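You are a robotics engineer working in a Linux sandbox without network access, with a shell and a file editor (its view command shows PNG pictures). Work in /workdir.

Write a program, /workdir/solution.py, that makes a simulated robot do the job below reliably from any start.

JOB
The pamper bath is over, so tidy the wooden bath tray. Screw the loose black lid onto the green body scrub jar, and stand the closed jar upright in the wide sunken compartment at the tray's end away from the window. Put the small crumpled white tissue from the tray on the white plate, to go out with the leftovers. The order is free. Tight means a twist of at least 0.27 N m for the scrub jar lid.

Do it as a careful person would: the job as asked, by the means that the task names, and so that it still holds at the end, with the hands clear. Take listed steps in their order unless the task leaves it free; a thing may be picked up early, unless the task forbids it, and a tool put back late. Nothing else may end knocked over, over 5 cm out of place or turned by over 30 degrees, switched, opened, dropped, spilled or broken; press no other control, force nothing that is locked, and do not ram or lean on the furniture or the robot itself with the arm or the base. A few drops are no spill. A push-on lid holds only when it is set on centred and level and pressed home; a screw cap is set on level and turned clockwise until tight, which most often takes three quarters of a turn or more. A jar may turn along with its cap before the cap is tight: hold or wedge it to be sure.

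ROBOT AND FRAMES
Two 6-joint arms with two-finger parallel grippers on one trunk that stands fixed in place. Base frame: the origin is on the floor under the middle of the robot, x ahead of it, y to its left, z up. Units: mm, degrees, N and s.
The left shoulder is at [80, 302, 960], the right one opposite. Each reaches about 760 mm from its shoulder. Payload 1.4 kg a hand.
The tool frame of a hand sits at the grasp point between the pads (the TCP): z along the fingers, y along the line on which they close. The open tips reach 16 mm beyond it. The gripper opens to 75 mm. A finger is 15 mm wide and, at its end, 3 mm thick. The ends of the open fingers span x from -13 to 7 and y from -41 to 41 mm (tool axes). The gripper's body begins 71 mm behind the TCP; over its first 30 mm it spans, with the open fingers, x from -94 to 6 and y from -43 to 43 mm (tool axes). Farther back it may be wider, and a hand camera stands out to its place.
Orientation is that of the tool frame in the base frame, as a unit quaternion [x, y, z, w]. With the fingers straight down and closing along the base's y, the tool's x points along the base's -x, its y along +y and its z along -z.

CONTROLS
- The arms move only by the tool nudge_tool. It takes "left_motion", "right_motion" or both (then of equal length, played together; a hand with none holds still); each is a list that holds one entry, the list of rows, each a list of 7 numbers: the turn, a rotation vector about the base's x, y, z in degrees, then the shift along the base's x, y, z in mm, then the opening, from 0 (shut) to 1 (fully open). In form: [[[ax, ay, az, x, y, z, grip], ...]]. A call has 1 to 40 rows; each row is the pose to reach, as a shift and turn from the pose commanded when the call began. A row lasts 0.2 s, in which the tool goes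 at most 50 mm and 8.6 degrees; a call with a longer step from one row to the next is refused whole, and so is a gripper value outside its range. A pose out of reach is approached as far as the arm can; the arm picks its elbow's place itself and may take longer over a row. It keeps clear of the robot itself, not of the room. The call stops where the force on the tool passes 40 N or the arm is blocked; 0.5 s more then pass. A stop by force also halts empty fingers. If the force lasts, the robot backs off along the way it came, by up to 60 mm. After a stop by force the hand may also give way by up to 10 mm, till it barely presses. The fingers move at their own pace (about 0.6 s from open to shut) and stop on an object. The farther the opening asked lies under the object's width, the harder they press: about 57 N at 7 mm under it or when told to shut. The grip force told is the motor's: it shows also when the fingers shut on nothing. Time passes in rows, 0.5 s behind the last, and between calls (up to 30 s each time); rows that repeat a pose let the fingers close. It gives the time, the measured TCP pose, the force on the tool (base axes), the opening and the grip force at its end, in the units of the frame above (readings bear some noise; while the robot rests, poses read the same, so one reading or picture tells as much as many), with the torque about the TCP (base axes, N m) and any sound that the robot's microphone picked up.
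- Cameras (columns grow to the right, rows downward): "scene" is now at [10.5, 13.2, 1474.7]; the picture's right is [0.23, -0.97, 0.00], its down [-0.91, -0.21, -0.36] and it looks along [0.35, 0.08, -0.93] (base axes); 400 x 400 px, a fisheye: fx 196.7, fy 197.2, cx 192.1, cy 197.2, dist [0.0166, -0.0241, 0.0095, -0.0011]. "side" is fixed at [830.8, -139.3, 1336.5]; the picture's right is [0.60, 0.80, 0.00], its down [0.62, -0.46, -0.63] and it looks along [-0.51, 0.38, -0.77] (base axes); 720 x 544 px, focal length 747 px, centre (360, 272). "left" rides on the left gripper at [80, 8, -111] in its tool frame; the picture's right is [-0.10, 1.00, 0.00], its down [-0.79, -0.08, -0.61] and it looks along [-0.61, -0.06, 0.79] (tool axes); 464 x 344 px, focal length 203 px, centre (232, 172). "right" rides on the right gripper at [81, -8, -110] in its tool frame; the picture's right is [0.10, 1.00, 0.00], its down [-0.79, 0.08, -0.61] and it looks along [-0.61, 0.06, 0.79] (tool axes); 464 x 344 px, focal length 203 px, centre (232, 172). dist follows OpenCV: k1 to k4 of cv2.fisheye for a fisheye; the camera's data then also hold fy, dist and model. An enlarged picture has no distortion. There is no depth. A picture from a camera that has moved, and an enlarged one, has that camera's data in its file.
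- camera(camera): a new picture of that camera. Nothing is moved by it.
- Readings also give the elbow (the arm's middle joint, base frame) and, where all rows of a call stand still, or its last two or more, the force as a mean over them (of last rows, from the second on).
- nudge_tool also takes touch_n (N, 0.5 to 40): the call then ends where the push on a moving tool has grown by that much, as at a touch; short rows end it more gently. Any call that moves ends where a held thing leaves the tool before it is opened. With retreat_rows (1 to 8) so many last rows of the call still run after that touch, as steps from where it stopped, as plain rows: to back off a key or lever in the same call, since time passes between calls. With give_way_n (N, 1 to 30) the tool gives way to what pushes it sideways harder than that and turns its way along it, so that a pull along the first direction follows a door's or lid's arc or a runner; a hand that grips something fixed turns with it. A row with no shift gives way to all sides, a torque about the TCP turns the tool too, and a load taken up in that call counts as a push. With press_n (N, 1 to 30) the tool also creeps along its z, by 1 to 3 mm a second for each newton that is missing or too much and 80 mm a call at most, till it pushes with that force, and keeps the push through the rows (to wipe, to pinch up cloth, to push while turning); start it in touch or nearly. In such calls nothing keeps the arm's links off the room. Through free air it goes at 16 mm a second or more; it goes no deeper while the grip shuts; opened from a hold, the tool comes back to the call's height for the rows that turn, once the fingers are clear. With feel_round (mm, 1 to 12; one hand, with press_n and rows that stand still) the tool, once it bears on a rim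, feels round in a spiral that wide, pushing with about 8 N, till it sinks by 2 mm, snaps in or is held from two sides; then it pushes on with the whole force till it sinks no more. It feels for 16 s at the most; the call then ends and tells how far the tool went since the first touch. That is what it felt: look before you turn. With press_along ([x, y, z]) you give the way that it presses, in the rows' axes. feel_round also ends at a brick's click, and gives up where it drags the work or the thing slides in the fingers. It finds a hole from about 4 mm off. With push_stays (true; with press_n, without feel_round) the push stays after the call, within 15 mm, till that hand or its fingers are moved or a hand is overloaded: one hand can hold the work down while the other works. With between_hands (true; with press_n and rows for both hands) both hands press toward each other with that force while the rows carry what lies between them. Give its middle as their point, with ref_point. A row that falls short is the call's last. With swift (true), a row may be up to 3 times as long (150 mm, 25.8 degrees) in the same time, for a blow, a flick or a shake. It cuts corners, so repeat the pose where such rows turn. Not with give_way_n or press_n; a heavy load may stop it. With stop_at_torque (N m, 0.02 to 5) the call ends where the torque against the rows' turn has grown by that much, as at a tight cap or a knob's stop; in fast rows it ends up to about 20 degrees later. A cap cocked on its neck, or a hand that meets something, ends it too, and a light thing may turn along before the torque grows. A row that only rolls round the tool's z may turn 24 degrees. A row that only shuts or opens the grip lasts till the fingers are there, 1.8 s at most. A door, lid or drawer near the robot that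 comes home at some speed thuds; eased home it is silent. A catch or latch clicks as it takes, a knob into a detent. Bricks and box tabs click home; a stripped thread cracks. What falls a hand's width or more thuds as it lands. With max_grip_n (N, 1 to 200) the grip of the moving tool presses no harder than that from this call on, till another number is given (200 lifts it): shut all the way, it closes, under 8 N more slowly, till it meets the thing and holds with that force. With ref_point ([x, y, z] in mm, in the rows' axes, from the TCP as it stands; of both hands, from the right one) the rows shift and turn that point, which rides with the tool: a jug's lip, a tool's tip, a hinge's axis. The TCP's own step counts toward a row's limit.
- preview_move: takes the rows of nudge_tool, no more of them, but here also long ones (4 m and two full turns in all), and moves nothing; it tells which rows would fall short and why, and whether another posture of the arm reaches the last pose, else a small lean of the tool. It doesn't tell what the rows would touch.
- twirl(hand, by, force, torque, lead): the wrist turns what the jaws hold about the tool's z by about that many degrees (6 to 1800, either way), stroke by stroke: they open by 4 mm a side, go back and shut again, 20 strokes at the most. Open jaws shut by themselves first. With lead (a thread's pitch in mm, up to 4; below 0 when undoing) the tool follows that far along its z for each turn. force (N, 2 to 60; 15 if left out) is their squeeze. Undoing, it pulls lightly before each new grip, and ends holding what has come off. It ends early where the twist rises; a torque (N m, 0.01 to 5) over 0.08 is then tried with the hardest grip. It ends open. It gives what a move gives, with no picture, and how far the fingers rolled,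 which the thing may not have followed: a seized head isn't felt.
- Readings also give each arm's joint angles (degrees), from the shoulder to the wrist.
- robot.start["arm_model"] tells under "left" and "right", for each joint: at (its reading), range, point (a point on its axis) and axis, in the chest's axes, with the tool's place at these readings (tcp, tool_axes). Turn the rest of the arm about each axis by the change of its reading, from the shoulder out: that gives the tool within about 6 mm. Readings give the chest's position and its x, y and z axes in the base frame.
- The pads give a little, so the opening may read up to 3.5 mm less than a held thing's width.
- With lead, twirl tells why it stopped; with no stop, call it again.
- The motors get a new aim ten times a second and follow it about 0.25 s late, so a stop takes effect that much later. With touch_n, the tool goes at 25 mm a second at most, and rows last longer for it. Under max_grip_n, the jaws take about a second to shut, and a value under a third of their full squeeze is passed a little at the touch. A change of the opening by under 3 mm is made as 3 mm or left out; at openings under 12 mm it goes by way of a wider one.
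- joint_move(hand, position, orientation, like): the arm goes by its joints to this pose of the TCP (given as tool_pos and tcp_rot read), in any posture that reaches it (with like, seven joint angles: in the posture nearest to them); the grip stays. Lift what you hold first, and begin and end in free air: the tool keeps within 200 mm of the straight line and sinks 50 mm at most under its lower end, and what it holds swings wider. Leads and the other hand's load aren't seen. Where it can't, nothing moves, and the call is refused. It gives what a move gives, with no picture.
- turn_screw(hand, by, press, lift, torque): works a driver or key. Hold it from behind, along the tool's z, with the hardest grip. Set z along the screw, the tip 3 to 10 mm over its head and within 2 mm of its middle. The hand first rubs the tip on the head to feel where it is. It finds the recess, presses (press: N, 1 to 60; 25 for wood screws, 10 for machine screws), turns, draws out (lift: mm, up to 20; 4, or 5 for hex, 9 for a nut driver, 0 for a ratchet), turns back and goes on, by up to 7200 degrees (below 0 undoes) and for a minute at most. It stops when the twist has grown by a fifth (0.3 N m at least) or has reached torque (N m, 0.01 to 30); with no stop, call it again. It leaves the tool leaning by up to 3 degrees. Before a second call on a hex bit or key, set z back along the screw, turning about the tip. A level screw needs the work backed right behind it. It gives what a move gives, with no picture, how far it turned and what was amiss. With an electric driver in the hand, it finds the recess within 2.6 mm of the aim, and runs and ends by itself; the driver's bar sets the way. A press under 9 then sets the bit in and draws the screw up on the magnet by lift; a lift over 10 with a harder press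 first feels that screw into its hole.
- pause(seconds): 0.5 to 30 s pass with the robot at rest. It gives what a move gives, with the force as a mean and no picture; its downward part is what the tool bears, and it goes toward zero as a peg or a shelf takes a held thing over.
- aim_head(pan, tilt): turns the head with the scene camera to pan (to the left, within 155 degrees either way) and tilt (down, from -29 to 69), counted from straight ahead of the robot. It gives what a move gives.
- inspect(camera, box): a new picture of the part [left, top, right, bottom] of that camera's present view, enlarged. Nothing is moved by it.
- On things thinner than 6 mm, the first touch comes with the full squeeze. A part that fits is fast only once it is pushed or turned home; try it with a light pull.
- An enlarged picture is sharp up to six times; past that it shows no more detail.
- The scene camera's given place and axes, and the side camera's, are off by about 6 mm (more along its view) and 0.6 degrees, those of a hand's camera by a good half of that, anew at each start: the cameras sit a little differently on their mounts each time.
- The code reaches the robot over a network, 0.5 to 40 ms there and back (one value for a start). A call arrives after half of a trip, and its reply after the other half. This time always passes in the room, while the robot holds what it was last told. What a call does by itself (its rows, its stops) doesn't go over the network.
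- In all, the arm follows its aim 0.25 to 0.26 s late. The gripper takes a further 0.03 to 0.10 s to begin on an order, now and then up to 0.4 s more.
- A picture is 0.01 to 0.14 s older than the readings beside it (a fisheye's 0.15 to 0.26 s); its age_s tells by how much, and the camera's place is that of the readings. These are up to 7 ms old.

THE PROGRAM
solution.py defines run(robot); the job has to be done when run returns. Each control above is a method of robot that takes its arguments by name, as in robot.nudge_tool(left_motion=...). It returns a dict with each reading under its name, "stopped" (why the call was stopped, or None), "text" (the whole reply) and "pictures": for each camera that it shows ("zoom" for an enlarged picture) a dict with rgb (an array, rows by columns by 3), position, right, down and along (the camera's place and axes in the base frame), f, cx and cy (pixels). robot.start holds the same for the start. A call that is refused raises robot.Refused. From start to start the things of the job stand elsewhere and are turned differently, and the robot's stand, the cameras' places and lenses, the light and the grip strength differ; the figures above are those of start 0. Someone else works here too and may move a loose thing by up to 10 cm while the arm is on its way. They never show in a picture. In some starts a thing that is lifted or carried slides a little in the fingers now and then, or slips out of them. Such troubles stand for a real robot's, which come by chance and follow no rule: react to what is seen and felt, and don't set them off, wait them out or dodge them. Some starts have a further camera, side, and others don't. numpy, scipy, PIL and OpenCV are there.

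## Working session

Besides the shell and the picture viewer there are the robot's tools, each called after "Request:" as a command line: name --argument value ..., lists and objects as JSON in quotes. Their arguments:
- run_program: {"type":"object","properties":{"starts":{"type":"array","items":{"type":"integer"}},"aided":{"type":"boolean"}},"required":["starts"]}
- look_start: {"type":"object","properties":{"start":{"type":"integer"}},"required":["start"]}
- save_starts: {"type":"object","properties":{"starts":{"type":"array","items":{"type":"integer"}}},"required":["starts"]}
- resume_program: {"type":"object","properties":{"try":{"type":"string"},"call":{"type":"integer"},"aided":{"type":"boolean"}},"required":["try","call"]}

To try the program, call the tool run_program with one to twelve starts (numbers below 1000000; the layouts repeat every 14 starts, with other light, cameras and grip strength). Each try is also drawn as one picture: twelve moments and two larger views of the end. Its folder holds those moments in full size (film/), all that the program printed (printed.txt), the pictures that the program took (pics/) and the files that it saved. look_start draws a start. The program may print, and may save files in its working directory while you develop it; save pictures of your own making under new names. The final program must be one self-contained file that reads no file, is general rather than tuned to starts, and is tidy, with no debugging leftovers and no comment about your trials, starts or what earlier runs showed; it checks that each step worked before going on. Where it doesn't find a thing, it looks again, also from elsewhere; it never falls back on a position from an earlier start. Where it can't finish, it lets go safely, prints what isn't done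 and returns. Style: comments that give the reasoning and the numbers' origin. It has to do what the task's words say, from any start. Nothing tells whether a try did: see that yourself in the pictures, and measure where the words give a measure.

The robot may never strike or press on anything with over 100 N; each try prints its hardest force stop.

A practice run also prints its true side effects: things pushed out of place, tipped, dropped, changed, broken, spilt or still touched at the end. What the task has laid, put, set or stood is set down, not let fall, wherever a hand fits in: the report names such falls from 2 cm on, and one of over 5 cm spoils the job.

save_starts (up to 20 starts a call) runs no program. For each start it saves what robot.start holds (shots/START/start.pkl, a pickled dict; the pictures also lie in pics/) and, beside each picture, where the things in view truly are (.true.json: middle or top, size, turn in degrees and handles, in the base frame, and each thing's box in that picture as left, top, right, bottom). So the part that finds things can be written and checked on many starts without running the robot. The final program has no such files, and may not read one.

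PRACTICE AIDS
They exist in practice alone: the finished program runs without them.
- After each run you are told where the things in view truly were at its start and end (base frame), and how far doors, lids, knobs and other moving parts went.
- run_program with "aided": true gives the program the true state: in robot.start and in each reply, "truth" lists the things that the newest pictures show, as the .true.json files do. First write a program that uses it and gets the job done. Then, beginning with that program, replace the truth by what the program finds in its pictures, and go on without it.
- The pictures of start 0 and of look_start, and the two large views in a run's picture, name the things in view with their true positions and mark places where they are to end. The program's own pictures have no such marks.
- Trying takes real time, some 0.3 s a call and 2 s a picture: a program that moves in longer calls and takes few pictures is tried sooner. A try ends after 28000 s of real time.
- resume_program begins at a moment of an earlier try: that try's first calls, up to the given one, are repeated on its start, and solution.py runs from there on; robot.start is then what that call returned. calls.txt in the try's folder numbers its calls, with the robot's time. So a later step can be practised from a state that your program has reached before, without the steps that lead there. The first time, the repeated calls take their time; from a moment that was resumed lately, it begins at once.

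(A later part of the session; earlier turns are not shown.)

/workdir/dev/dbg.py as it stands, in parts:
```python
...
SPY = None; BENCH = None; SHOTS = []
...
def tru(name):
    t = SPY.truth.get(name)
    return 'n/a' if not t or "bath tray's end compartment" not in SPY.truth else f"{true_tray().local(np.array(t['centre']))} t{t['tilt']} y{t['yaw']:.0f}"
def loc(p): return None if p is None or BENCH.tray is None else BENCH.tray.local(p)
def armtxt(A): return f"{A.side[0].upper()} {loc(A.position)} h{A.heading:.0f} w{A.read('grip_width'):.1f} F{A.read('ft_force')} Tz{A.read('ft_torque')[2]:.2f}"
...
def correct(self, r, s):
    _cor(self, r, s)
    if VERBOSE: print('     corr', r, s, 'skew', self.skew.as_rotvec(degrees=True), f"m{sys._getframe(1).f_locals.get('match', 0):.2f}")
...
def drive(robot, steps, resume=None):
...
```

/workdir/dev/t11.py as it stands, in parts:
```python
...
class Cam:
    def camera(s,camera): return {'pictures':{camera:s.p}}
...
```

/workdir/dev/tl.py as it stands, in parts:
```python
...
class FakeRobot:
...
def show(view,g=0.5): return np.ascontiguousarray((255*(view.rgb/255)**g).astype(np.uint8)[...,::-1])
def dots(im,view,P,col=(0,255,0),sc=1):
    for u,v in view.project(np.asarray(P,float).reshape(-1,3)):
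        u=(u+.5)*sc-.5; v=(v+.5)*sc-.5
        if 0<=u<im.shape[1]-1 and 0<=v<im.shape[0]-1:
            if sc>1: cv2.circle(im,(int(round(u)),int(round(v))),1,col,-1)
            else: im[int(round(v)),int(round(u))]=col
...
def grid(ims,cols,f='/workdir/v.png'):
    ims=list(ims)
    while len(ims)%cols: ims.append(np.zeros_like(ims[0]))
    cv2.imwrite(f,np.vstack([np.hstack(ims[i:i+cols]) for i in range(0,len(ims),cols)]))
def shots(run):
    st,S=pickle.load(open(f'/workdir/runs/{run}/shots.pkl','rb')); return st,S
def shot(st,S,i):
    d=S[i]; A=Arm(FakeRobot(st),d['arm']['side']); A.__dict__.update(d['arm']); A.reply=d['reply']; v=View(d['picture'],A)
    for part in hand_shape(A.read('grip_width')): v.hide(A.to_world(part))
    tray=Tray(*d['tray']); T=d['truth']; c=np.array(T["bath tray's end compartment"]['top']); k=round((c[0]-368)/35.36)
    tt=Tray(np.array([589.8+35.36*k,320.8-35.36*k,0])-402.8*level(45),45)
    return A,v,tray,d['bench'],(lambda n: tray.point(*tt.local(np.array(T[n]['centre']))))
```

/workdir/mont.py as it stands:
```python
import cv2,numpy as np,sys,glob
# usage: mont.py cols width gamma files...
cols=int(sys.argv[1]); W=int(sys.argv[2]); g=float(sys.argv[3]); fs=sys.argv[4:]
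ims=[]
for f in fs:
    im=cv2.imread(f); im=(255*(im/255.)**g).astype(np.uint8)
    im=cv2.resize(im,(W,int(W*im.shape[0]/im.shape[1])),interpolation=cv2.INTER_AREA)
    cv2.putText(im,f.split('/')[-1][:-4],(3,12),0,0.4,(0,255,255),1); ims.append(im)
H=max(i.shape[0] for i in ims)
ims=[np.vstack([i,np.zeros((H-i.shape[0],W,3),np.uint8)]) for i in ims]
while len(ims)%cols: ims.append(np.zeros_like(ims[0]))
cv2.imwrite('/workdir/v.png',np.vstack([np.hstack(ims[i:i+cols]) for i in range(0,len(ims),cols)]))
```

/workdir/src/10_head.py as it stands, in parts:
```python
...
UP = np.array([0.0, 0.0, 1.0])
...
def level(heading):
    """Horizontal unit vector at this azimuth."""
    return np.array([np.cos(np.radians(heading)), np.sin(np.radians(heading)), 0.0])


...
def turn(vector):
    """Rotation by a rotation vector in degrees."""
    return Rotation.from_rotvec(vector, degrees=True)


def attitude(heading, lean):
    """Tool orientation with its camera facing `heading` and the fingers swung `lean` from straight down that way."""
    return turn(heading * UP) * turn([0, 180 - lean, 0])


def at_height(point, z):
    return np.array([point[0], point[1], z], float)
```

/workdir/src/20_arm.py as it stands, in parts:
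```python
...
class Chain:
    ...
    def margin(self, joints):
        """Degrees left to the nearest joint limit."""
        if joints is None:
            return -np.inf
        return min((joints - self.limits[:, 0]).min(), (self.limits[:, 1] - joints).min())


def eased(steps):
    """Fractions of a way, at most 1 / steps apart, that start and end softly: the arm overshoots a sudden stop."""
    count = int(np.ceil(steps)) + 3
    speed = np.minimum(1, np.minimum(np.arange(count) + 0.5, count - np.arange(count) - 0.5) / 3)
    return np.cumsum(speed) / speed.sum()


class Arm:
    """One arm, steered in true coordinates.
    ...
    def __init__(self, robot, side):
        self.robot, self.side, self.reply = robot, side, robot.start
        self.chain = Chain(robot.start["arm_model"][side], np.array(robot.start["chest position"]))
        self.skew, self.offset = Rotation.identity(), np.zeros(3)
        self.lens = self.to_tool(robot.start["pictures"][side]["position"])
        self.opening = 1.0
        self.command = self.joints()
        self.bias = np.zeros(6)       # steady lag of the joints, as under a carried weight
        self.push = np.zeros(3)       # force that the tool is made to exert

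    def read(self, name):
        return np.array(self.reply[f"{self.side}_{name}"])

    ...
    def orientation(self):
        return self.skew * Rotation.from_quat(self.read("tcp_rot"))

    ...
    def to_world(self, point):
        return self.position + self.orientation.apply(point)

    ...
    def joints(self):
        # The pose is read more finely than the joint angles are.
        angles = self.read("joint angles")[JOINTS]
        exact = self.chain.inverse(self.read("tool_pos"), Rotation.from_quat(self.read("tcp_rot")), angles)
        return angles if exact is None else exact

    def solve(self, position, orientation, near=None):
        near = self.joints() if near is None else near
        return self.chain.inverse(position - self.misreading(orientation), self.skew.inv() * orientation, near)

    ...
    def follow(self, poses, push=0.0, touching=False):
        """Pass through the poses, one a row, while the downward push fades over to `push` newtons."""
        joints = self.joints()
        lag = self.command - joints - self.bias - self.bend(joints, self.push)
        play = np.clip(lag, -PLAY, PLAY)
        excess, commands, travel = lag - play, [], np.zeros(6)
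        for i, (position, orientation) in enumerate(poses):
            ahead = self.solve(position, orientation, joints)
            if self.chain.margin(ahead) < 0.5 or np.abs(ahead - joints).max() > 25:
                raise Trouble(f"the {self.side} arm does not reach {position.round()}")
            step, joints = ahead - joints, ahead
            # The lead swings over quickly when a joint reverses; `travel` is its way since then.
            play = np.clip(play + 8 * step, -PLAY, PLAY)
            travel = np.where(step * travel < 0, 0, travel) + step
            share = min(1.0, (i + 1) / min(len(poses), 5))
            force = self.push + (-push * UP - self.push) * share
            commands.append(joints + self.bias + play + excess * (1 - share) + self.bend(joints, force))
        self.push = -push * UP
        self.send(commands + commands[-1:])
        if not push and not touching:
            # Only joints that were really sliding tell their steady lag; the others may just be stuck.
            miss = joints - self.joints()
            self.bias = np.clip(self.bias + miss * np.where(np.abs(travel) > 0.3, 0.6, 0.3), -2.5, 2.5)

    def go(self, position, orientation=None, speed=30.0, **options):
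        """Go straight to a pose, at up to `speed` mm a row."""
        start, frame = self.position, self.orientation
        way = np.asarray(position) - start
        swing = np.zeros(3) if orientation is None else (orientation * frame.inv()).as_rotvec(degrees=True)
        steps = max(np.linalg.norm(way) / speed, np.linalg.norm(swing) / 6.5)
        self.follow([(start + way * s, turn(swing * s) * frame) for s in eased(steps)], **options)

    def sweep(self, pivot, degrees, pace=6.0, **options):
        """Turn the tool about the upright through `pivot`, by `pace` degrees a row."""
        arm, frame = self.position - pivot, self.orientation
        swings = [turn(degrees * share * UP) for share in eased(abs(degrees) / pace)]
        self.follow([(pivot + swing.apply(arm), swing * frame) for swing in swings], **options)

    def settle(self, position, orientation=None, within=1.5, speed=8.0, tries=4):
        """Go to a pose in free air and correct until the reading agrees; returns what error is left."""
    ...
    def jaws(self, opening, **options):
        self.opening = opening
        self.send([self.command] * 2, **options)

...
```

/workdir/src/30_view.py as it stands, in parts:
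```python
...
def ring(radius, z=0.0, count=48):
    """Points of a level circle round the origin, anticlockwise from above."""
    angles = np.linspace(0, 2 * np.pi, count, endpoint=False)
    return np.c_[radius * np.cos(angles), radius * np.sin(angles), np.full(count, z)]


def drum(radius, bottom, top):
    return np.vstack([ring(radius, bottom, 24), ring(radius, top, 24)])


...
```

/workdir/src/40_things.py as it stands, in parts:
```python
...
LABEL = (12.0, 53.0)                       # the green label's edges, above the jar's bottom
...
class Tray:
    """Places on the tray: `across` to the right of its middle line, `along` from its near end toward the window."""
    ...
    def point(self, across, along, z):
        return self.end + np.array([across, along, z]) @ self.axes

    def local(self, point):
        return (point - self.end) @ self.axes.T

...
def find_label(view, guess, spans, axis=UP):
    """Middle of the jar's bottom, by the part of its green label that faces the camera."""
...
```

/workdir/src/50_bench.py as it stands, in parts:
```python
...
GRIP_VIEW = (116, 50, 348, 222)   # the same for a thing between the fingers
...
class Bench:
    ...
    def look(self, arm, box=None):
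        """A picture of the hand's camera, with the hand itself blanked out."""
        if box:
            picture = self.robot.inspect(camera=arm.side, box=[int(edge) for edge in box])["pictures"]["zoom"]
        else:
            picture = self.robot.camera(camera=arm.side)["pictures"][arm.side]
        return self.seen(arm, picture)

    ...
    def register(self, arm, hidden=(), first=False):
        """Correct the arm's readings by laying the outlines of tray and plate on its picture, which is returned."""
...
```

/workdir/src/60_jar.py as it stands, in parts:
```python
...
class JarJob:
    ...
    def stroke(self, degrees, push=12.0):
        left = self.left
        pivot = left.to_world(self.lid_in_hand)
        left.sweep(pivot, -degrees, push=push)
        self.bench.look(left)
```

```bash
cd /workdir
python3 - <<'E'
import re
p='/workdir/src/20_arm.py'; s=open(p).read()
s=s.replace("""        self.bias = np.zeros(6)       # steady lag of the joints, as under a carried weight
        self.push = np.zeros(3)       # force that the tool is made to exert
""","""        self.bias = np.zeros(6)       # steady lag of the joints
        self.load = 0.0               # weight that the hand carries
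        self.push = np.zeros(3)       # force that the tool is made to exert
""")
s=s.replace("force = self.push + (-push * UP - self.push) * share","force = self.push + ((self.load - push) * UP - self.push) * share")
s=s.replace("        self.push = -push * UP\n","        self.push = (self.load - push) * UP\n")
s=s.replace('''    def sweep(self, pivot, degrees, pace=6.0, **options):
        """Turn the tool about the upright through `pivot`, by `pace` degrees a row."""
        arm, frame = self.position - pivot, self.orientation
        swings = [turn(degrees * share * UP) for share in eased(abs(degrees) / pace)]
        self.follow([(pivot + swing.apply(arm), swing * frame) for swing in swings], **options)
''','''    def sweep(self, pivot, degrees, pace=6.0, **options):
        """Turn the tool about the upright through `pivot`, by `pace` degrees a row."""
        arm, frame = self.position - pivot, self.orientation
        swings = [turn(degrees * share * UP) for share in eased(abs(degrees) / pace)]
        self.follow([(pivot + swing.apply(arm), swing * frame) for swing in swings], **options)
''')
open(p,'w').write(s)
E
cat > dev/u2.py <<'E'
from tl import *
st,S=shots('026_start3')
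R=Arm(FakeRobot(st),'right'); L=Arm(FakeRobot(st),'left')
for k in (0,1,2):
  tt=Tray(np.array([589.8+35.36*k,320.8-35.36*k,0])-402.8*level(45),45)
  for lean in (12,20):
   for tilt,z in ((0,570),(0,612),(18,617)):
    out=[]
    lih=attitude(0,lean).inv().apply([6,0,-5]); 
    for h in range(100,-181,-20):
      fr=turn(tilt*level(68+90))*attitude(h,lean); ax=fr.apply(attitude(0,lean).inv().apply(UP))
      p=tt.point(10,88,z)+85*ax-fr.apply(lih); near=L.chain.at.copy(); near[5]=h+35
      q=L.solve(p,fr,near); out.append('   --  ' if q is None else f'{L.chain.margin(q):3.0f}/{q[2]:3.0f}')
    print(k,lean,tilt,z,' '.join(out))
for k in (0,1,2):
  tt=Tray(np.array([589.8+35.36*k,320.8-35.36*k,0])-402.8*level(45),45)
  for back in (22,60,100,130):
      p=tt.point(10,88,633)-back*level(68); best=None
      for lean in range(40,100,1):
        q=R.solve(p,attitude(68,lean),R.chain.at)
        if R.chain.margin(q)>3: best=(lean,q)
      print(k,back,best)
E
cd dev && python3 u2.py
```

```text
0 12 0 570 -16/102   4/103  25/105  45/106  64/107  65/108  65/109  65/109  65/108  65/108  52/107  32/105  12/104  -9/102 -29/101
0 12 0 612 -16/103   4/104  25/106  45/107  65/108  66/109  65/110  65/110  65/110  66/109  52/108  32/106  12/105  -9/104 -29/103
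0 12 18 617  -2/106  18/107  37/109  56/110  64/111  63/112  63/112  63/112  63/112  60/111  41/109  19/108  -3/106 -24/105 -45/104
0 20 0 570 -20/ 94  -0/ 98  21/103  42/108  62/113  59/116  57/118  57/118  58/117  61/114  50/110  28/105   7/100 -13/ 95 -32/ 92
0 20 0 612 -20/ 95  -0/ 99  21/104  42/110  61/114  58/117  56/119  55/120  57/118  60/115  50/111  28/106   7/101 -13/ 97 -32/ 93
0 20 18 617  -4/101  14/105  33/110  52/115  57/118  54/121  53/122  54/121  56/119  53/115  38/110  14/104  -9/ 99 -30/ 95 -49/ 93
1 12 0 570 -17/ 85   3/ 87  23/ 88  44/ 90  58/ 91  58/ 92  58/ 93  58/ 93  58/ 93  58/ 92  54/ 91  33/ 89  13/ 87  -7/ 86 -27/ 85
1 12 0 612 -17/ 86   3/ 88  23/ 89  44/ 91  61/ 92  65/ 94  65/ 94  65/ 94  65/ 94  63/ 93  54/ 92  33/ 90  13/ 89  -7/ 87 -27/ 86
1 12 18 617  -4/ 91  15/ 93  34/ 94  53/ 96  65/ 97  66/ 98  66/ 98  66/ 98  63/ 98  60/ 97  44/ 95  22/ 93   0/ 92 -21/ 90 -42/ 89
1 20 0 570 -21/ 75  -1/ 80  20/ 86  41/ 92  60/ 98  62/101  62/103  62/104  62/103  61/100  52/ 95  30/ 89   9/ 83 -11/ 77 -30/ 73
1 20 0 612 -21/ 76  -1/ 82  20/ 88  41/ 94  62/ 99  69/103  69/105  70/105  69/104  68/101  52/ 96  30/ 91   9/ 84 -11/ 79 -30/ 74
1 20 18 617  -7/ 84  12/ 90  31/ 95  50/100  69/105  67/108  66/109  65/109  59/106  53/102  42/ 97  17/ 90  -6/ 84 -27/ 79 -46/ 76
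2 12 0 570 -18/ 63   2/ 65  22/ 68  43/ 70  49/ 72  50/ 73  50/ 74  50/ 74  50/ 74  50/ 73  49/ 71  34/ 69  14/ 67  -6/ 65 -26/ 63
2 12 0 612 -18/ 65   2/ 67  22/ 69  43/ 71  51/ 73  54/ 74  56/ 75  56/ 75  56/ 75  53/ 74  49/ 72  34/ 70  14/ 68  -6/ 66 -26/ 64
2 12 18 617  -7/ 73  13/ 74  32/ 76  51/ 78  57/ 80  58/ 81  58/ 82  58/ 82  58/ 81  57/ 80  46/ 78  24/ 76   3/ 74 -19/ 72 -39/ 70
2 20 0 570 -22/ 47  -2/ 56  19/ 65  40/ 73  53/ 79  54/ 84  55/ 87  56/ 87  55/ 86  54/ 82  52/ 77  32/ 70  11/ 61 -10/ 52 -29/ 44
2 20 0 612 -22/ 50  -2/ 58  19/ 66  40/ 74  59/ 81  61/ 85  62/ 88  62/ 89  62/ 87  60/ 84  53/ 78  32/ 71  11/ 63 -10/ 54 -29/ 47
2 20 18 617  -8/ 63  10/ 70  29/ 77  48/ 84  62/ 89  63/ 92  63/ 94  63/ 94  60/ 92  54/ 87  45/ 81  21/ 73  -3/ 65 -24/ 58 -44/ 52
0 22 (71, array([ 43.3,  79.8, 114.4, -83.5,  66.7,  -8.5]))
0 60 (67, array([ 41. ,  76.6, 122.7, -83.9,  65.3, -11.3]))
0 100 (63, array([ 38.1,  74. , 130.5, -84. ,  63.6, -14.6]))
0 130 (60, array([ 35.6,  72.3, 135.7, -83.7,  62.3, -17.6]))
1 22 (73, array([ 34.9,  81.1, 112.9, -83.9,  58.5, -10.8]))
1 60 (70, array([ 31.6,  78.5, 120.7, -84.9,  56.1, -14.1]))
1 100 (66, array([ 27.9,  75.5, 128.2, -83.4,  53.9, -18.9]))
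1 130 (64, array([ 24.4,  74.2, 133. , -83.2,  51.7, -22.7]))
2 22 (76, array([ 26.6,  83.2, 109.2, -84.1,  50. , -12.1]))
2 60 (73, array([ 22.7,  80.3, 116.8, -83.5,  47.2, -16.4]))
2 100 (71, array([ 17.9,  78.4, 123.3, -83.5,  43.5, -21.3]))
2 130 (71, array([ 13.4,  78.4, 127.2, -84.8,  39.5, -24.6]))
```

```bash
cd /workdir && python3 - <<'E'
p='/workdir/src/20_arm.py'; s=open(p).read()
s=s.replace('''    def sweep(self, pivot, degrees, pace=6.0, **options):
        """Turn the tool about the upright through `pivot`, by `pace` degrees a row."""
        arm, frame = self.position - pivot, self.orientation
        swings = [turn(degrees * share * UP) for share in eased(abs(degrees) / pace)]
''','''    def sweep(self, pivot, axis, degrees, pace=6.0, **options):
        """Turn the tool about the axis through `pivot`, by `pace` degrees a row."""
        arm, frame = self.position - pivot, self.orientation
        swings = [turn(degrees * share * axis) for share in eased(abs(degrees) / pace)]
''')
open(p,'w').write(s)
p='/workdir/src/60_jar.py'; s=open(p).read()
s=s.replace("left.sweep(pivot, -degrees, push=push)","left.sweep(pivot, UP, -degrees, push=push)")
open(p,'w').write(s)
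E
cat > dev/r2.py <<'E'
VERBOSE = True
CLOSED = 85.0; HOLD = 68.0; TILT = 18.0
def hanging(j):
    axis = j.left.orientation.apply(j.axis_in_hand)
    return j.left.to_world(j.lid_in_hand) - CLOSED * axis, axis
def pose_for(j, bottom, heading, tilt):
    frame = turn(tilt * level(HOLD + 90)) * attitude(heading, j.lean)
    return bottom + frame.apply(CLOSED * j.axis_in_hand - j.lid_in_hand), frame
def lift(b, j):
    L = b.left
    j.axis_in_hand = L.orientation.inv().apply(UP)
    print('axis', j.axis_in_hand * 100, 'hang', loc(hanging(j)[0]))
    L.load = 3.0
    L.go(L.position + 42 * UP, speed=6)
    b.look(L)
    L.sweep(L.to_world(j.lid_in_hand), UP, 68 - L.heading)
    b.register(L, [hanging(j)[0] + drum(42, 0, 88)])
    L.settle(*pose_for(j, at_height(j.slot, 617), 70, TILT), within=2)
    b.register(L, [hanging(j)[0] + drum(52, 0, 88)])
    print('hang', loc(hanging(j)[0]), hanging(j)[1] * 100, L.joints())
def come(b, j):
    R = b.right
    bottom, axis = hanging(j)
    grip = bottom + 16 * axis
    R.go(grip - 130 * level(HOLD) + 60 * UP, attitude(HOLD, 45))
    b.look(R)
    R.settle(grip - 110 * level(HOLD) + 5 * UP, attitude(HOLD, 57), within=3)
    v = b.look(R); find_label(v, bottom, (30, 30, 30), axis)
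    b.look(R, GRIP_VIEW); b.look(b.left); SPY.camera(camera='side')
def run(robot):
    drive(robot, [('lift', lift), ('come', come)], resume=('026_start3', 'stroke'))
    print(' ' * 2500)
E
./build r2
```

```text
916 solution.py
```

Request:
resume_program --try "026_start3" --call 55 --aided true

```text
start 3: the program ran to its end; ended at 103 s after 14 calls; force stops 0; side effects: scrub jar/cap is still touched; picture: runs/027_start3/film.png
truly, at the start (base frame, mm): body scrub jar middle [448.0, 166.0, 629.0], turned -51.0 degrees; bath tray's end compartment top [403.0, 64.0, 570.0], turned -45.0 degrees; crumpled tissue middle [629.0, 400.0, 604.0], turned -15.0 degrees; snack plate middle [608.0, 238.0, 598.0], turned -45.0 degrees; scrub jar lid middle [516.0, 106.0, 595.0], turned -45.0 degrees; orange slice middle [687.0, 369.0, 733.0], turned -52.0 degrees; wine glass middle [697.0, 380.0, 697.0], turned -45.0 degrees; lime slice middle [698.0, 381.0, 721.0], turned -50.0 degrees; crumpled wrapper middle [595.0, 363.0, 599.0], turned -35.0 degrees; orange slice middle [708.0, 390.0, 722.0], turned -44.0 degrees; chocolate bar middle [656.0, 270.0, 604.0], turned -56.0 degrees; bath tray middle [625.0, 286.0, 580.0], turned -45.0 degrees
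truly, at the end (base frame, mm): body scrub jar middle [415.0, 64.0, 654.0], turned 161.0 degrees; bath tray's end compartment top [403.0, 64.0, 570.0], turned -45.0 degrees; crumpled tissue middle [629.0, 400.0, 604.0], turned -15.0 degrees; snack plate middle [608.0, 238.0, 598.0], turned -45.0 degrees; scrub jar lid middle [419.0, 74.0, 690.0], turned 14.0 degrees; cheese slice middle [642.0, 200.0, 606.0], turned -33.0 degrees; cheese slice middle [640.0, 201.0, 602.0], turned -38.0 degrees; chocolate bar middle [656.0, 270.0, 604.0], turned -56.0 degrees; bath tray middle [625.0, 286.0, 580.0], turned -45.0 degrees; crumpled wrapper middle [595.0, 363.0, 599.0], turned -35.0 degrees; orange slice middle [687.0, 369.0, 733.0], turned -52.0 degrees; wine glass middle [697.0, 380.0, 697.0], turned -45.0 degrees; lime slice middle [698.0, 381.0, 721.0], turned -50.0 degrees; make-up cloth middle [814.0, 197.0, 647.0], its own corners [[778.0, 156.0, 594.0], [860.0, 237.0, 603.0], [848.0, 234.0, 591.0], [762.0, 157.0, 597.0]], 12% lying open; orange slice middle [708.0, 390.0, 722.0], turned -44.0 degrees; wire book rest middle [817.0, 233.0, 667.0], turned to -0.0 degrees (shut 0.0, open 35.0)
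truly, parts that move: wire book rest turns from 0 (shut) to 35 (open) degrees: -0 at the start, -0 to -0 on the way, -0 at the end
```

```bash
cd /workdir && grep -v '^ *$' runs/027_start3/printed.txt | cut -c1-220; ls runs/027_start3/pics; cd runs/027_start3/pics; python3 /workdir/mont.py 3 520 0.5 $(ls *.png | tail -6)
```

```text
axis [-20.7   1.  -97.8] hang [ 19.1  91.8 570. ]
  [0] lift L [ 18.8  96.8 699.4] h-148 w73.7 F[ 1.5 -1.1 -6. ] Tz0.00 | jar [ 14.3  88.4 648. ] t1 y-57 lid [ 15.8  88.4 686. ] t1 y156
  [1] lift L [ 19.7  86.1 700.5] h68 w73.7 F[-3.4  1.8 -1.5] Tz-0.03 | jar [ 18.6  88.4 650. ] t1 y159 lid [ 18.6  88.4 687. ] t1 y13
     corr [-0.3 -0.2 -0.3] [-0.6  0.3 -0.1] skew [-0.8 -2.   2.3] m1.00
  [2] lift L [  5.8 109.3 704.2] h70 w73.7 F[-0.7 -0.2 -1.2] Tz0.02 | jar [  8.   97.6 655. ] t17 y161 lid [  3.7 107.5 690. ] t17 y14
     corr [ 0.8  0.5 -0. ] [-4.8 -1.3 -0.4] skew [ 0.  -1.5  2.3] m0.97
hang [ 11.5  85.5 616.3] [10.8 27.3 95.6] [24.5 56.3 89.3 36.6 84.2 92.2]
== lift call 62 t96.7 L [  3.3 105.  703.7] h70 w73.7 F[-0.7 -0.2 -1.2] Tz0.02 | jar [  8.   97.6 655. ] t17 y161 lid [  3.7 107.5 690. ] t17 y14
  [3] come R [ 61.1 -30.3 691.3] h68 w75.1 F[-0.7 -1.7  2.3] Tz-0.06 | jar [  8.   97.6 655. ] t17 y161 lid [  3.7 107.5 690. ] t17 y14
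  [4] come R [ 52.8 -10.6 636.1] h68 w75.1 F[-2.2  1.2  1.5] Tz-0.02 | jar [  8.   97.6 654. ] t17 y161 lid [  3.7 107.5 690. ] t17 y14
     find_label [ 10.5  96.1 624.3] 0.82
  [5] come R [ 52.8 -10.6 636.1] h68 w75.1 F[-2.2  1.2  1.5] Tz-0.02 | jar [  8.   97.6 654. ] t17 y161 lid [  3.7 107.5 690. ] t17 y14
  [6] come L [  3.3 105.  703.7] h70 w73.7 F[-0.7 -0.2 -1.2] Tz0.02 | jar [  8.   97.6 654. ] t17 y161 lid [  3.7 107.5 690. ] t17 y14
== come call 69 t96.7 L [  3.3 105.  703.7] h70 w73.7 F[-0.7 -0.2 -1.2] Tz0.02 | jar [  8.   97.6 654. ] t17 y161 lid [  3.7 107.5 690. ] t17 y14
068_left.json
068_left.png
070_left.json
070_left.png
074_left.json
074_left.png
076_left.json
076_left.png
079_right.json
079_right.png
081_right.json
081_right.png
082_zoom.json
082_zoom.png
083_left.json
083_left.png
084_side.json
084_side.png
```

View /workdir/v.png

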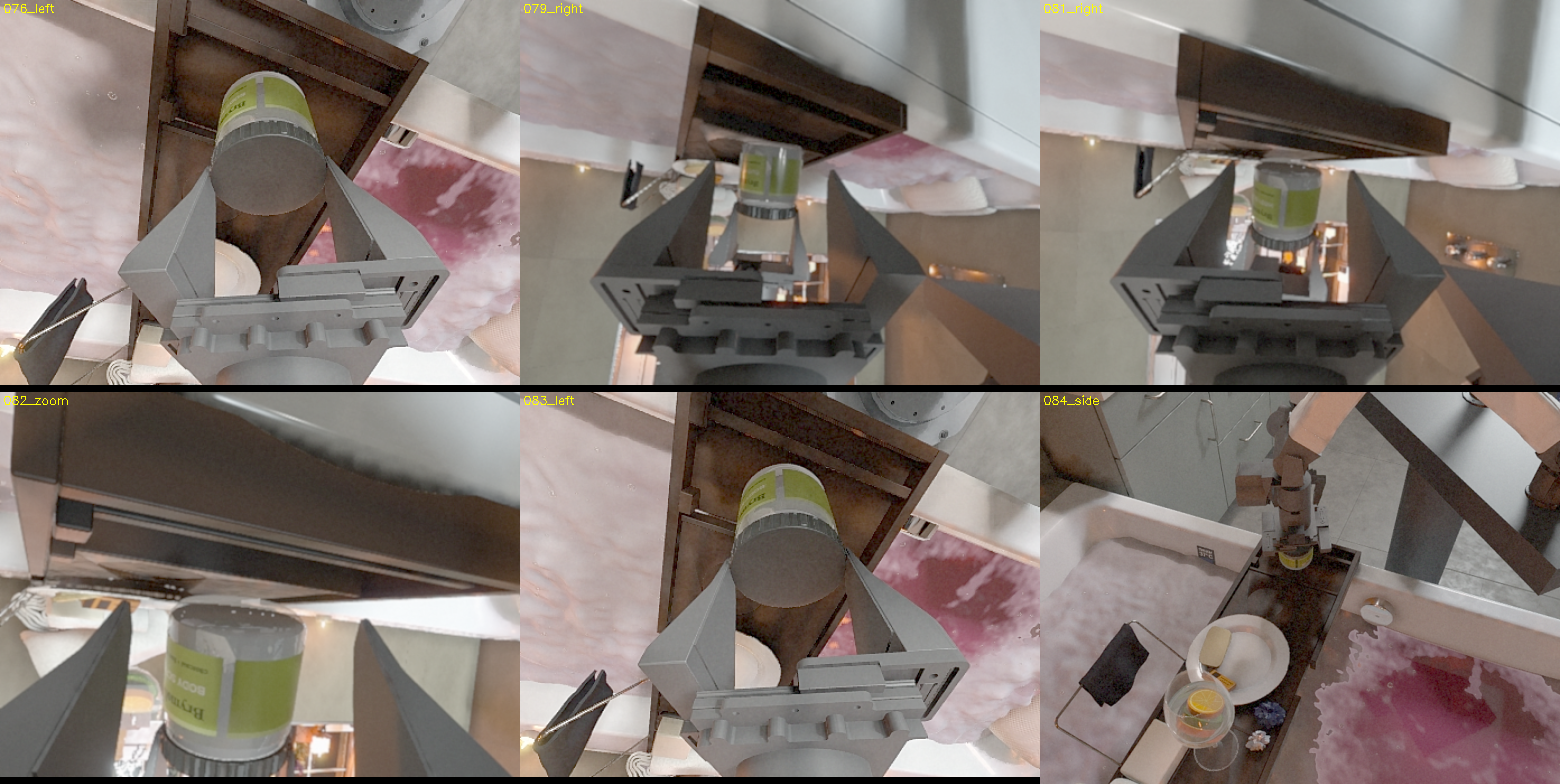

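```bash
cd /workdir && python3 - <<'E'
s=open('dev/r2.py').read()
s=s[:s.index('def run(')]+'''
def sight(b, j, span):
    R = b.right; bottom, axis = hanging(j)
    found, m = find_label(b.look(R, (130, 70, 334, 222)), bottom, (span,) * 3, axis)
    R.correct(np.zeros(3), bottom - found)
def grip(b, j):
    R = b.right
    sight(b, j, 30)
    bottom, axis = hanging(j)
    g = bottom + 16 * axis; ahead = np.cross(level(HOLD + 90), axis)
    R.settle(g - 60 * level(HOLD) + 12 * UP, attitude(HOLD, 63), within=2)
    sight(b, j, 12)
    R.settle(g - 42 * ahead, attitude(HOLD, 65), within=1.5)
    sight(b, j, 8)
    R.settle(g - 22 * ahead, attitude(HOLD, 66), within=1.5, speed=4, tries=2)
    b.look(R, GRIP_VIEW)
    R.jaws(0.0)
    b.look(R); b.look(b.left); SPY.camera(camera='side')
def twist(A, pivot, axis):
    return (A.read('ft_torque') + np.cross(A.position - pivot, A.read('ft_force')) / 1000) @ axis
def screw(b, j):
    L, R = b.left, b.right
    pivot, axis = L.to_world(j.lid_in_hand), hanging(j)[1]
    step = 10
    for i in range(24):
        L.sweep(pivot, axis, -step, pace=4, touching=True); R.reply = L.reply
        SPY.camera(camera='left')
        t = twist(L, pivot, axis)
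        print(i, f'{t:.2f} {twist(R, pivot, axis):.2f}', armtxt(L), R.read('grip_width'), 'lag', (L.command - L.joints())[5].round(2), '| jar', tru('body scrub jar'), 'lid', tru('scrub jar lid'))
        if t > 0.2: step = 4
        if t > 0.55: break
    b.look(R); b.look(b.left); SPY.camera(camera='side')
def run(robot):
    drive(robot, [('grip', grip), ('screw', screw)], resume=('027_start3', 'come'))
    print(' ' * 2500)
'''
open('dev/r2.py','w').write(s)
E
./build r2; tail -5 runs/027_start3/calls.txt
```

```text
948 solution.py
65 103.2 s nudge_tool
66 103.2 s camera
67 103.3 s inspect
68 103.3 s camera
69 103.3 s camera
```

Request:
resume_program --try "027_start3" --call 69 --aided true

```text
start 3: the program ran to its end; ended at 137 s after 42 calls; force stops 0; side effects: scrub jar is still touched; scrub jar/cap is still touched; picture: runs/028_start3/film.png
truly, at the start (base frame, mm): body scrub jar middle [448.0, 166.0, 629.0], turned -51.0 degrees; bath tray's end compartment top [403.0, 64.0, 570.0], turned -45.0 degrees; crumpled tissue middle [629.0, 400.0, 604.0], turned -15.0 degrees; snack plate middle [608.0, 238.0, 598.0], turned -45.0 degrees; scrub jar lid middle [516.0, 106.0, 595.0], turned -45.0 degrees; orange slice middle [687.0, 369.0, 733.0], turned -52.0 degrees; wine glass middle [697.0, 380.0, 697.0], turned -45.0 degrees; lime slice middle [698.0, 381.0, 721.0], turned -50.0 degrees; crumpled wrapper middle [595.0, 363.0, 599.0], turned -35.0 degrees; orange slice middle [708.0, 390.0, 722.0], turned -44.0 degrees; chocolate bar middle [656.0, 270.0, 604.0], turned -56.0 degrees; bath tray middle [625.0, 286.0, 580.0], turned -45.0 degrees
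truly, at the end (base frame, mm): body scrub jar middle [418.0, 64.0, 654.0], turned 161.0 degrees; bath tray's end compartment top [403.0, 64.0, 570.0], turned -45.0 degrees; crumpled tissue middle [629.0, 400.0, 604.0], turned -15.0 degrees; snack plate middle [608.0, 238.0, 598.0], turned -45.0 degrees; scrub jar lid middle [422.0, 74.0, 689.0], turned -42.0 degrees; cheese slice middle [642.0, 200.0, 606.0], turned -33.0 degrees; cheese slice middle [640.0, 201.0, 602.0], turned -38.0 degrees; chocolate bar middle [656.0, 270.0, 604.0], turned -56.0 degrees; bath tray middle [625.0, 286.0, 580.0], turned -45.0 degrees; crumpled wrapper middle [595.0, 363.0, 599.0], turned -35.0 degrees; orange slice middle [687.0, 369.0, 733.0], turned -52.0 degrees; wine glass middle [697.0, 380.0, 697.0], turned -45.0 degrees; lime slice middle [698.0, 381.0, 721.0], turned -50.0 degrees; make-up cloth middle [814.0, 197.0, 647.0], its own corners [[778.0, 156.0, 594.0], [860.0, 237.0, 603.0], [848.0, 234.0, 591.0], [762.0, 157.0, 597.0]], 12% lying open; orange slice middle [708.0, 390.0, 722.0], turned -44.0 degrees; wire book rest middle [817.0, 233.0, 667.0], turned to -0.0 degrees (shut 0.0, open 35.0)
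truly, parts that move: wire book rest turns from 0 (shut) to 35 (open) degrees: -0 at the start, -0 to -0 on the way, -0 at the end
```

```bash
cd /workdir && grep -v '^ *$' runs/028_start3/printed.txt | cut -c1-220; cd runs/028_start3/pics; python3 /workdir/mont.py 3 520 0.5 $(ls *.png | head -7 | tail -4) $(ls *.png | tail -3)
```

```text
  [0] sight R [ 52.8 -10.6 636.1] h68 w75.1 F[-2.2  1.2  1.5] Tz-0.02 | jar [  8.   97.6 654. ] t17 y161 lid [  3.7 107.5 690. ] t17 y14
     find_label [ 13.8  88.8 622.1] 0.67
     corr [0. 0. 0.] [-4.  -0.8 -5.8] skew [0. 0. 0.] m0.00
  [1] sight R [ 33.5  34.8 644.1] h68 w75.1 F[-0.9 -1.8  2.2] Tz0.00 | jar [  8.   97.6 654. ] t17 y161 lid [  3.7 107.5 690. ] t17 y14
     find_label [  8.4  86.2 616.1] 0.60
     corr [0. 0. 0.] [ 1.8 -2.8  0.2] skew [0. 0. 0.] m0.00
  [2] sight R [ 26.2  53.7 644.1] h68 w75.1 F[-0.4 -1.3  1.8] Tz0.06 | jar [  7.3  98.3 654. ] t17 y161 lid [  3.7 107.5 690. ] t17 y14
     find_label [  9.6  89.5 617.3] 0.45
     corr [0. 0. 0.] [-1.5 -4.2 -1. ] skew [0. 0. 0.] m0.00
  [3] grip R [ 18.   70.7 638.1] h68 w75.1 F[-1.  -1.2  2.5] Tz0.00 | jar [  7.3  98.3 654. ] t17 y161 lid [  3.  108.2 690. ] t17 y14
  [4] grip R [ 18.3  70.9 637.5] h68 w71.6 F[-1.8  0.5  1.1] Tz0.00 | jar [  7.3  98.3 654. ] t17 y161 lid [  3.  108.2 690. ] t17 y14
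  [5] grip L [  3.3 105.  703.7] h70 w73.7 F[-0.7 -0.2 -1.2] Tz0.02 | jar [  7.3  98.3 654. ] t17 y161 lid [  3.  108.2 690. ] t17 y14
== grip call 82 t96.7 L [  3.3 105.  703.7] h70 w73.7 F[-0.7 -0.2 -1.2] Tz0.02 | jar [  7.3  98.3 654. ] t17 y161 lid [  3.  108.2 690. ] t17 y14
0 0.15 -0.04 L [  2.3 103.3 703.5] h61 w73.7 F[ 3.  -0.7 -5.3] Tz0.10 71.6 lag -0.87 | jar [  7.3  98.3 654. ] t17 y161 lid [  3.  108.2 690. ] t17 y5
1 0.15 -0.07 L [  1.3 103.2 703.3] h52 w73.7 F[ 4.2 -2.1 -6.7] Tz0.05 71.6 lag -0.74 | jar [  7.3  98.3 654. ] t17 y161 lid [  3.  108.2 689. ] t17 y-4
2 0.12 -0.03 L [  0.5 103.4 703.1] h43 w73.7 F[ 3.2 -1.3 -5.6] Tz0.09 71.6 lag -0.99 | jar [  7.3  98.3 654. ] t17 y161 lid [  3.  108.2 689. ] t17 y-13
3 0.16 -0.05 L [ -0.4 103.9 702.5] h34 w73.7 F[ 3.5 -1.7 -5.9] Tz0.12 71.6 lag -0.78 | jar [  7.3  98.3 654. ] t17 y161 lid [  3.  108.2 689. ] t17 y-22
4 0.29 -0.17 L [ -1.1 104.5 702.3] h26 w73.7 F[-1.4  0.  -4.8] Tz0.29 71.6 lag -1.49 | jar [  7.3  98.3 654. ] t17 y161 lid [  3.  108.2 689. ] t17 y-30
5 0.35 -0.14 L [ -1.  104.9 702.2] h24 w73.7 F[ 2.2 -1.4 -4.7] Tz0.31 71.6 lag -1.89 | jar [  8.  99. 654.] t17 y161 lid [  3.7 108.9 689. ] t17 y-32
6 0.33 -0.21 L [ -0.8 104.9 702.3] h21 w73.7 F[ 2.5 -0.4 -5.9] Tz0.30 71.6 lag -1.84 | jar [  8.  99. 654.] t17 y161 lid [  4.4 108.2 689. ] t17 y-34
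7 0.39 -0.27 L [ -0.8 105.2 702.3] h20 w73.7 F[ 2.6 -0.9 -5.1] Tz0.35 71.6 lag -2.14 | jar [  8.  99. 654.] t17 y161 lid [  4.4 108.2 689. ] t17 y-35
8 0.45 -0.27 L [ -0.7 105.5 702.2] h18 w73.7 F[ 1.5 -1.7 -5.5] Tz0.39 71.6 lag -2.25 | jar [  8.7  99.7 654. ] t17 y161 lid [  5.1 108.9 689. ] t17 y-37
9 0.44 -0.32 L [ -0.8 105.6 702.1] h17 w73.7 F[ 2.2 -1.  -4.8] Tz0.40 71.6 lag -2.57 | jar [  9.4  99.  654. ] t17 y161 lid [  5.1 108.9 689. ] t17 y-38
10 0.50 -0.33 L [ -0.6 106.2 701.8] h15 w73.7 F[ 4.7 -2.7 -6.7] Tz0.44 71.6 lag -2.47 | jar [  9.4  99.  654. ] t17 y161 lid [  5.1 108.9 689. ] t17 y-40
11 0.48 -0.30 L [ -0.3 106.5 701.8] h14 w73.7 F[ 2.1 -2.3 -5.6] Tz0.41 71.6 lag -2.69 | jar [  9.4  99.  654. ] t17 y161 lid [  5.1 108.9 689. ] t17 y-41
12 0.55 -0.35 L [ -0.1 106.7 701.8] h13 w73.7 F[ 4.1 -1.1 -6. ] Tz0.48 71.6 lag -2.76 | jar [ 10.1  99.7 654. ] t17 y161 lid [  5.9 109.6 689. ] t17 y-42
  [6] screw R [ 20.4  72.2 637.5] h67 w71.6 F[-1.7 -1.3  2.4] Tz-0.28 | jar [ 10.1  99.7 654. ] t17 y161 lid [  5.9 109.6 689. ] t17 y-42
  [7] screw L [ -0.1 106.7 701.8] h13 w73.7 F[ 4.1 -1.1 -6. ] Tz0.48 | jar [ 10.1  99.7 654. ] t17 y161 lid [  5.9 109.6 689. ] t17 y-42
== screw call 111 t137.4 L [ -0.1 106.7 701.8] h13 w73.7 F[ 4.1 -1.1 -6. ] Tz0.48 | jar [ 10.1  99.7 654. ] t17 y161 lid [  5.9 109.6 689. ] t17 y-42
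```

View /workdir/v.png

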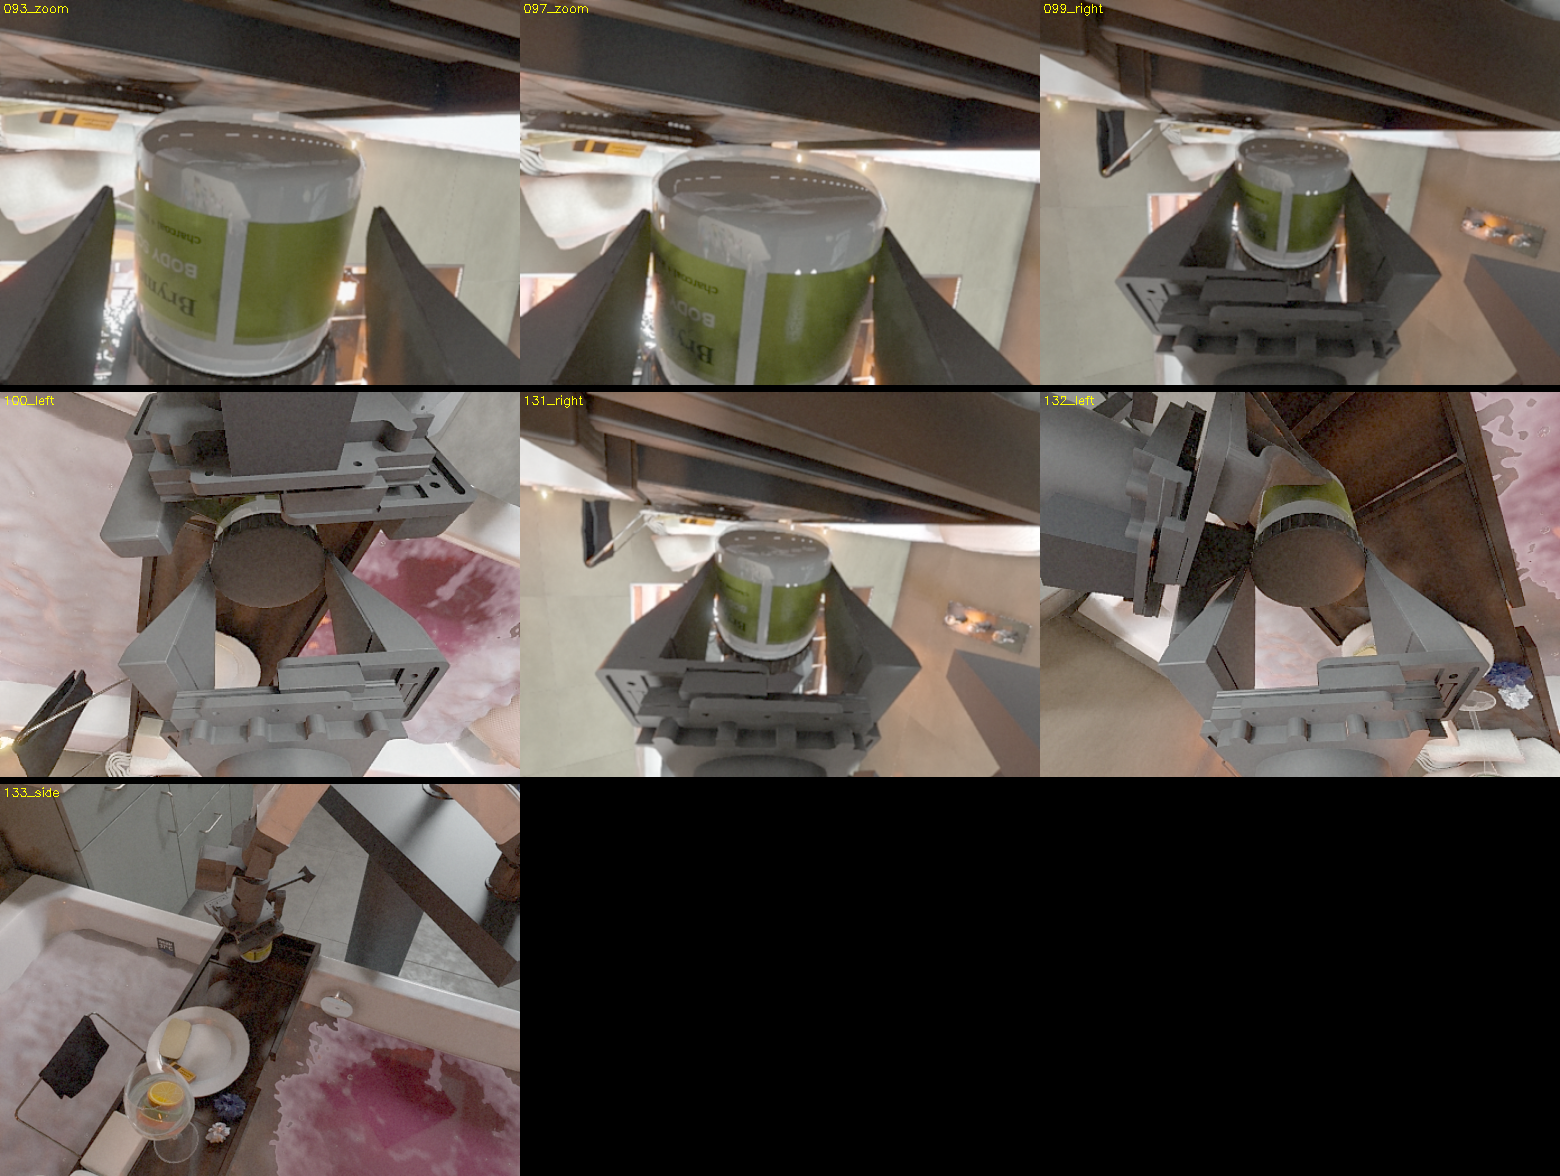

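```bash
cd /workdir
cp dev/r2.py dev/r3.py; python3 - <<'E'
s=open('/workdir/dev/r3.py').read()
s=s.replace("step = 10","step = 4").replace("t > 0.55","t > 1.3").replace("[('grip', grip), ('screw', screw)], resume=('027_start3', 'come')","[('screw2', screw)], resume=('028_start3', 'screw')")
open('/workdir/dev/r3.py','w').write(s)
E
./build r3
cd dev; cat > u3.py <<'E'
from tl import *
st,S=shots('028_start3'); ims=[]
for i in range(4):
    A,v,tray,b,tru=shot(st,S,i); jar,lid=tru('body scrub jar'),tru('scrub jar lid'); ax=np.array([10.8,27.3,95.6])/100; bot=jar-41*ax
    f,m=find_label(v,bot,(12,12,12),ax); print(tray.local(bot),tray.local(f),m)
    red, green, blue = np.moveaxis(v.smooth + 8, -1, 0)
    image = np.clip(np.log(green / blue) - 4 * np.maximum(np.log(red / green) - 0.05, 0), 0, 0.8)
    im=show(v); R=Rotation.align_vectors([ax],[UP])[0]
    for z in LABEL: dots(im,v,f+R.apply(ring(37,z,96)),(0,0,255))
    ims+= [cv2.resize(im,(520,386)),cv2.resize(cv2.cvtColor((image*300*v.clear).astype(np.uint8),cv2.COLOR_GRAY2BGR),(520,386))]
grid(ims,2)
E
python3 u3.py
```

```text
948 solution.py
[ 12.8  86.6 614.8] [ 13.8  88.7 622.1] 0.6737104762684215
[ 12.8  86.6 614.8] [  8.9  85.5 616.1] 0.6047807173295454
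[ 12.   87.3 614.8] [  9.6  89.4 617.3] 0.455040151422674
[ 12.   87.3 614.8] [  9.6  86.6 617.1] 0.38833329484269424
```

Request:
resume_program --try "028_start3" --call 111 --aided true

```text
start 3: the program ran to its end; ended at 174 s after 51 calls; force stops 0; side effects: scrub jar is still touched; scrub jar/cap is still touched; picture: runs/029_start3/film.png
truly, at the start (base frame, mm): body scrub jar middle [448.0, 166.0, 629.0], turned -51.0 degrees; bath tray's end compartment top [403.0, 64.0, 570.0], turned -45.0 degrees; crumpled tissue middle [629.0, 400.0, 604.0], turned -15.0 degrees; snack plate middle [608.0, 238.0, 598.0], turned -45.0 degrees; scrub jar lid middle [516.0, 106.0, 595.0], turned -45.0 degrees; orange slice middle [687.0, 369.0, 733.0], turned -52.0 degrees; wine glass middle [697.0, 380.0, 697.0], turned -45.0 degrees; lime slice middle [698.0, 381.0, 721.0], turned -50.0 degrees; crumpled wrapper middle [595.0, 363.0, 599.0], turned -35.0 degrees; orange slice middle [708.0, 390.0, 722.0], turned -44.0 degrees; chocolate bar middle [656.0, 270.0, 604.0], turned -56.0 degrees; bath tray middle [625.0, 286.0, 580.0], turned -45.0 degrees
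truly, at the end (base frame, mm): body scrub jar middle [422.0, 64.0, 656.0], turned 159.0 degrees; bath tray's end compartment top [403.0, 64.0, 570.0], turned -45.0 degrees; crumpled tissue middle [629.0, 400.0, 604.0], turned -15.0 degrees; snack plate middle [608.0, 238.0, 598.0], turned -45.0 degrees; scrub jar lid middle [426.0, 73.0, 691.0], turned -52.0 degrees; cheese slice middle [642.0, 200.0, 606.0], turned -33.0 degrees; cheese slice middle [640.0, 201.0, 602.0], turned -38.0 degrees; chocolate bar middle [656.0, 270.0, 604.0], turned -56.0 degrees; bath tray middle [625.0, 286.0, 580.0], turned -45.0 degrees; crumpled wrapper middle [595.0, 363.0, 599.0], turned -35.0 degrees; orange slice middle [687.0, 369.0, 733.0], turned -52.0 degrees; wine glass middle [697.0, 380.0, 697.0], turned -45.0 degrees; lime slice middle [698.0, 381.0, 721.0], turned -50.0 degrees; make-up cloth middle [814.0, 197.0, 647.0], its own corners [[778.0, 156.0, 594.0], [860.0, 237.0, 603.0], [848.0, 234.0, 591.0], [762.0, 157.0, 597.0]], 12% lying open; orange slice middle [708.0, 390.0, 722.0], turned -44.0 degrees; wire book rest middle [817.0, 233.0, 667.0], turned to -0.0 degrees (shut 0.0, open 35.0)
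truly, parts that move: wire book rest turns from 0 (shut) to 35 (open) degrees: -0 at the start, -0 to -0 on the way, -0 at the end
```

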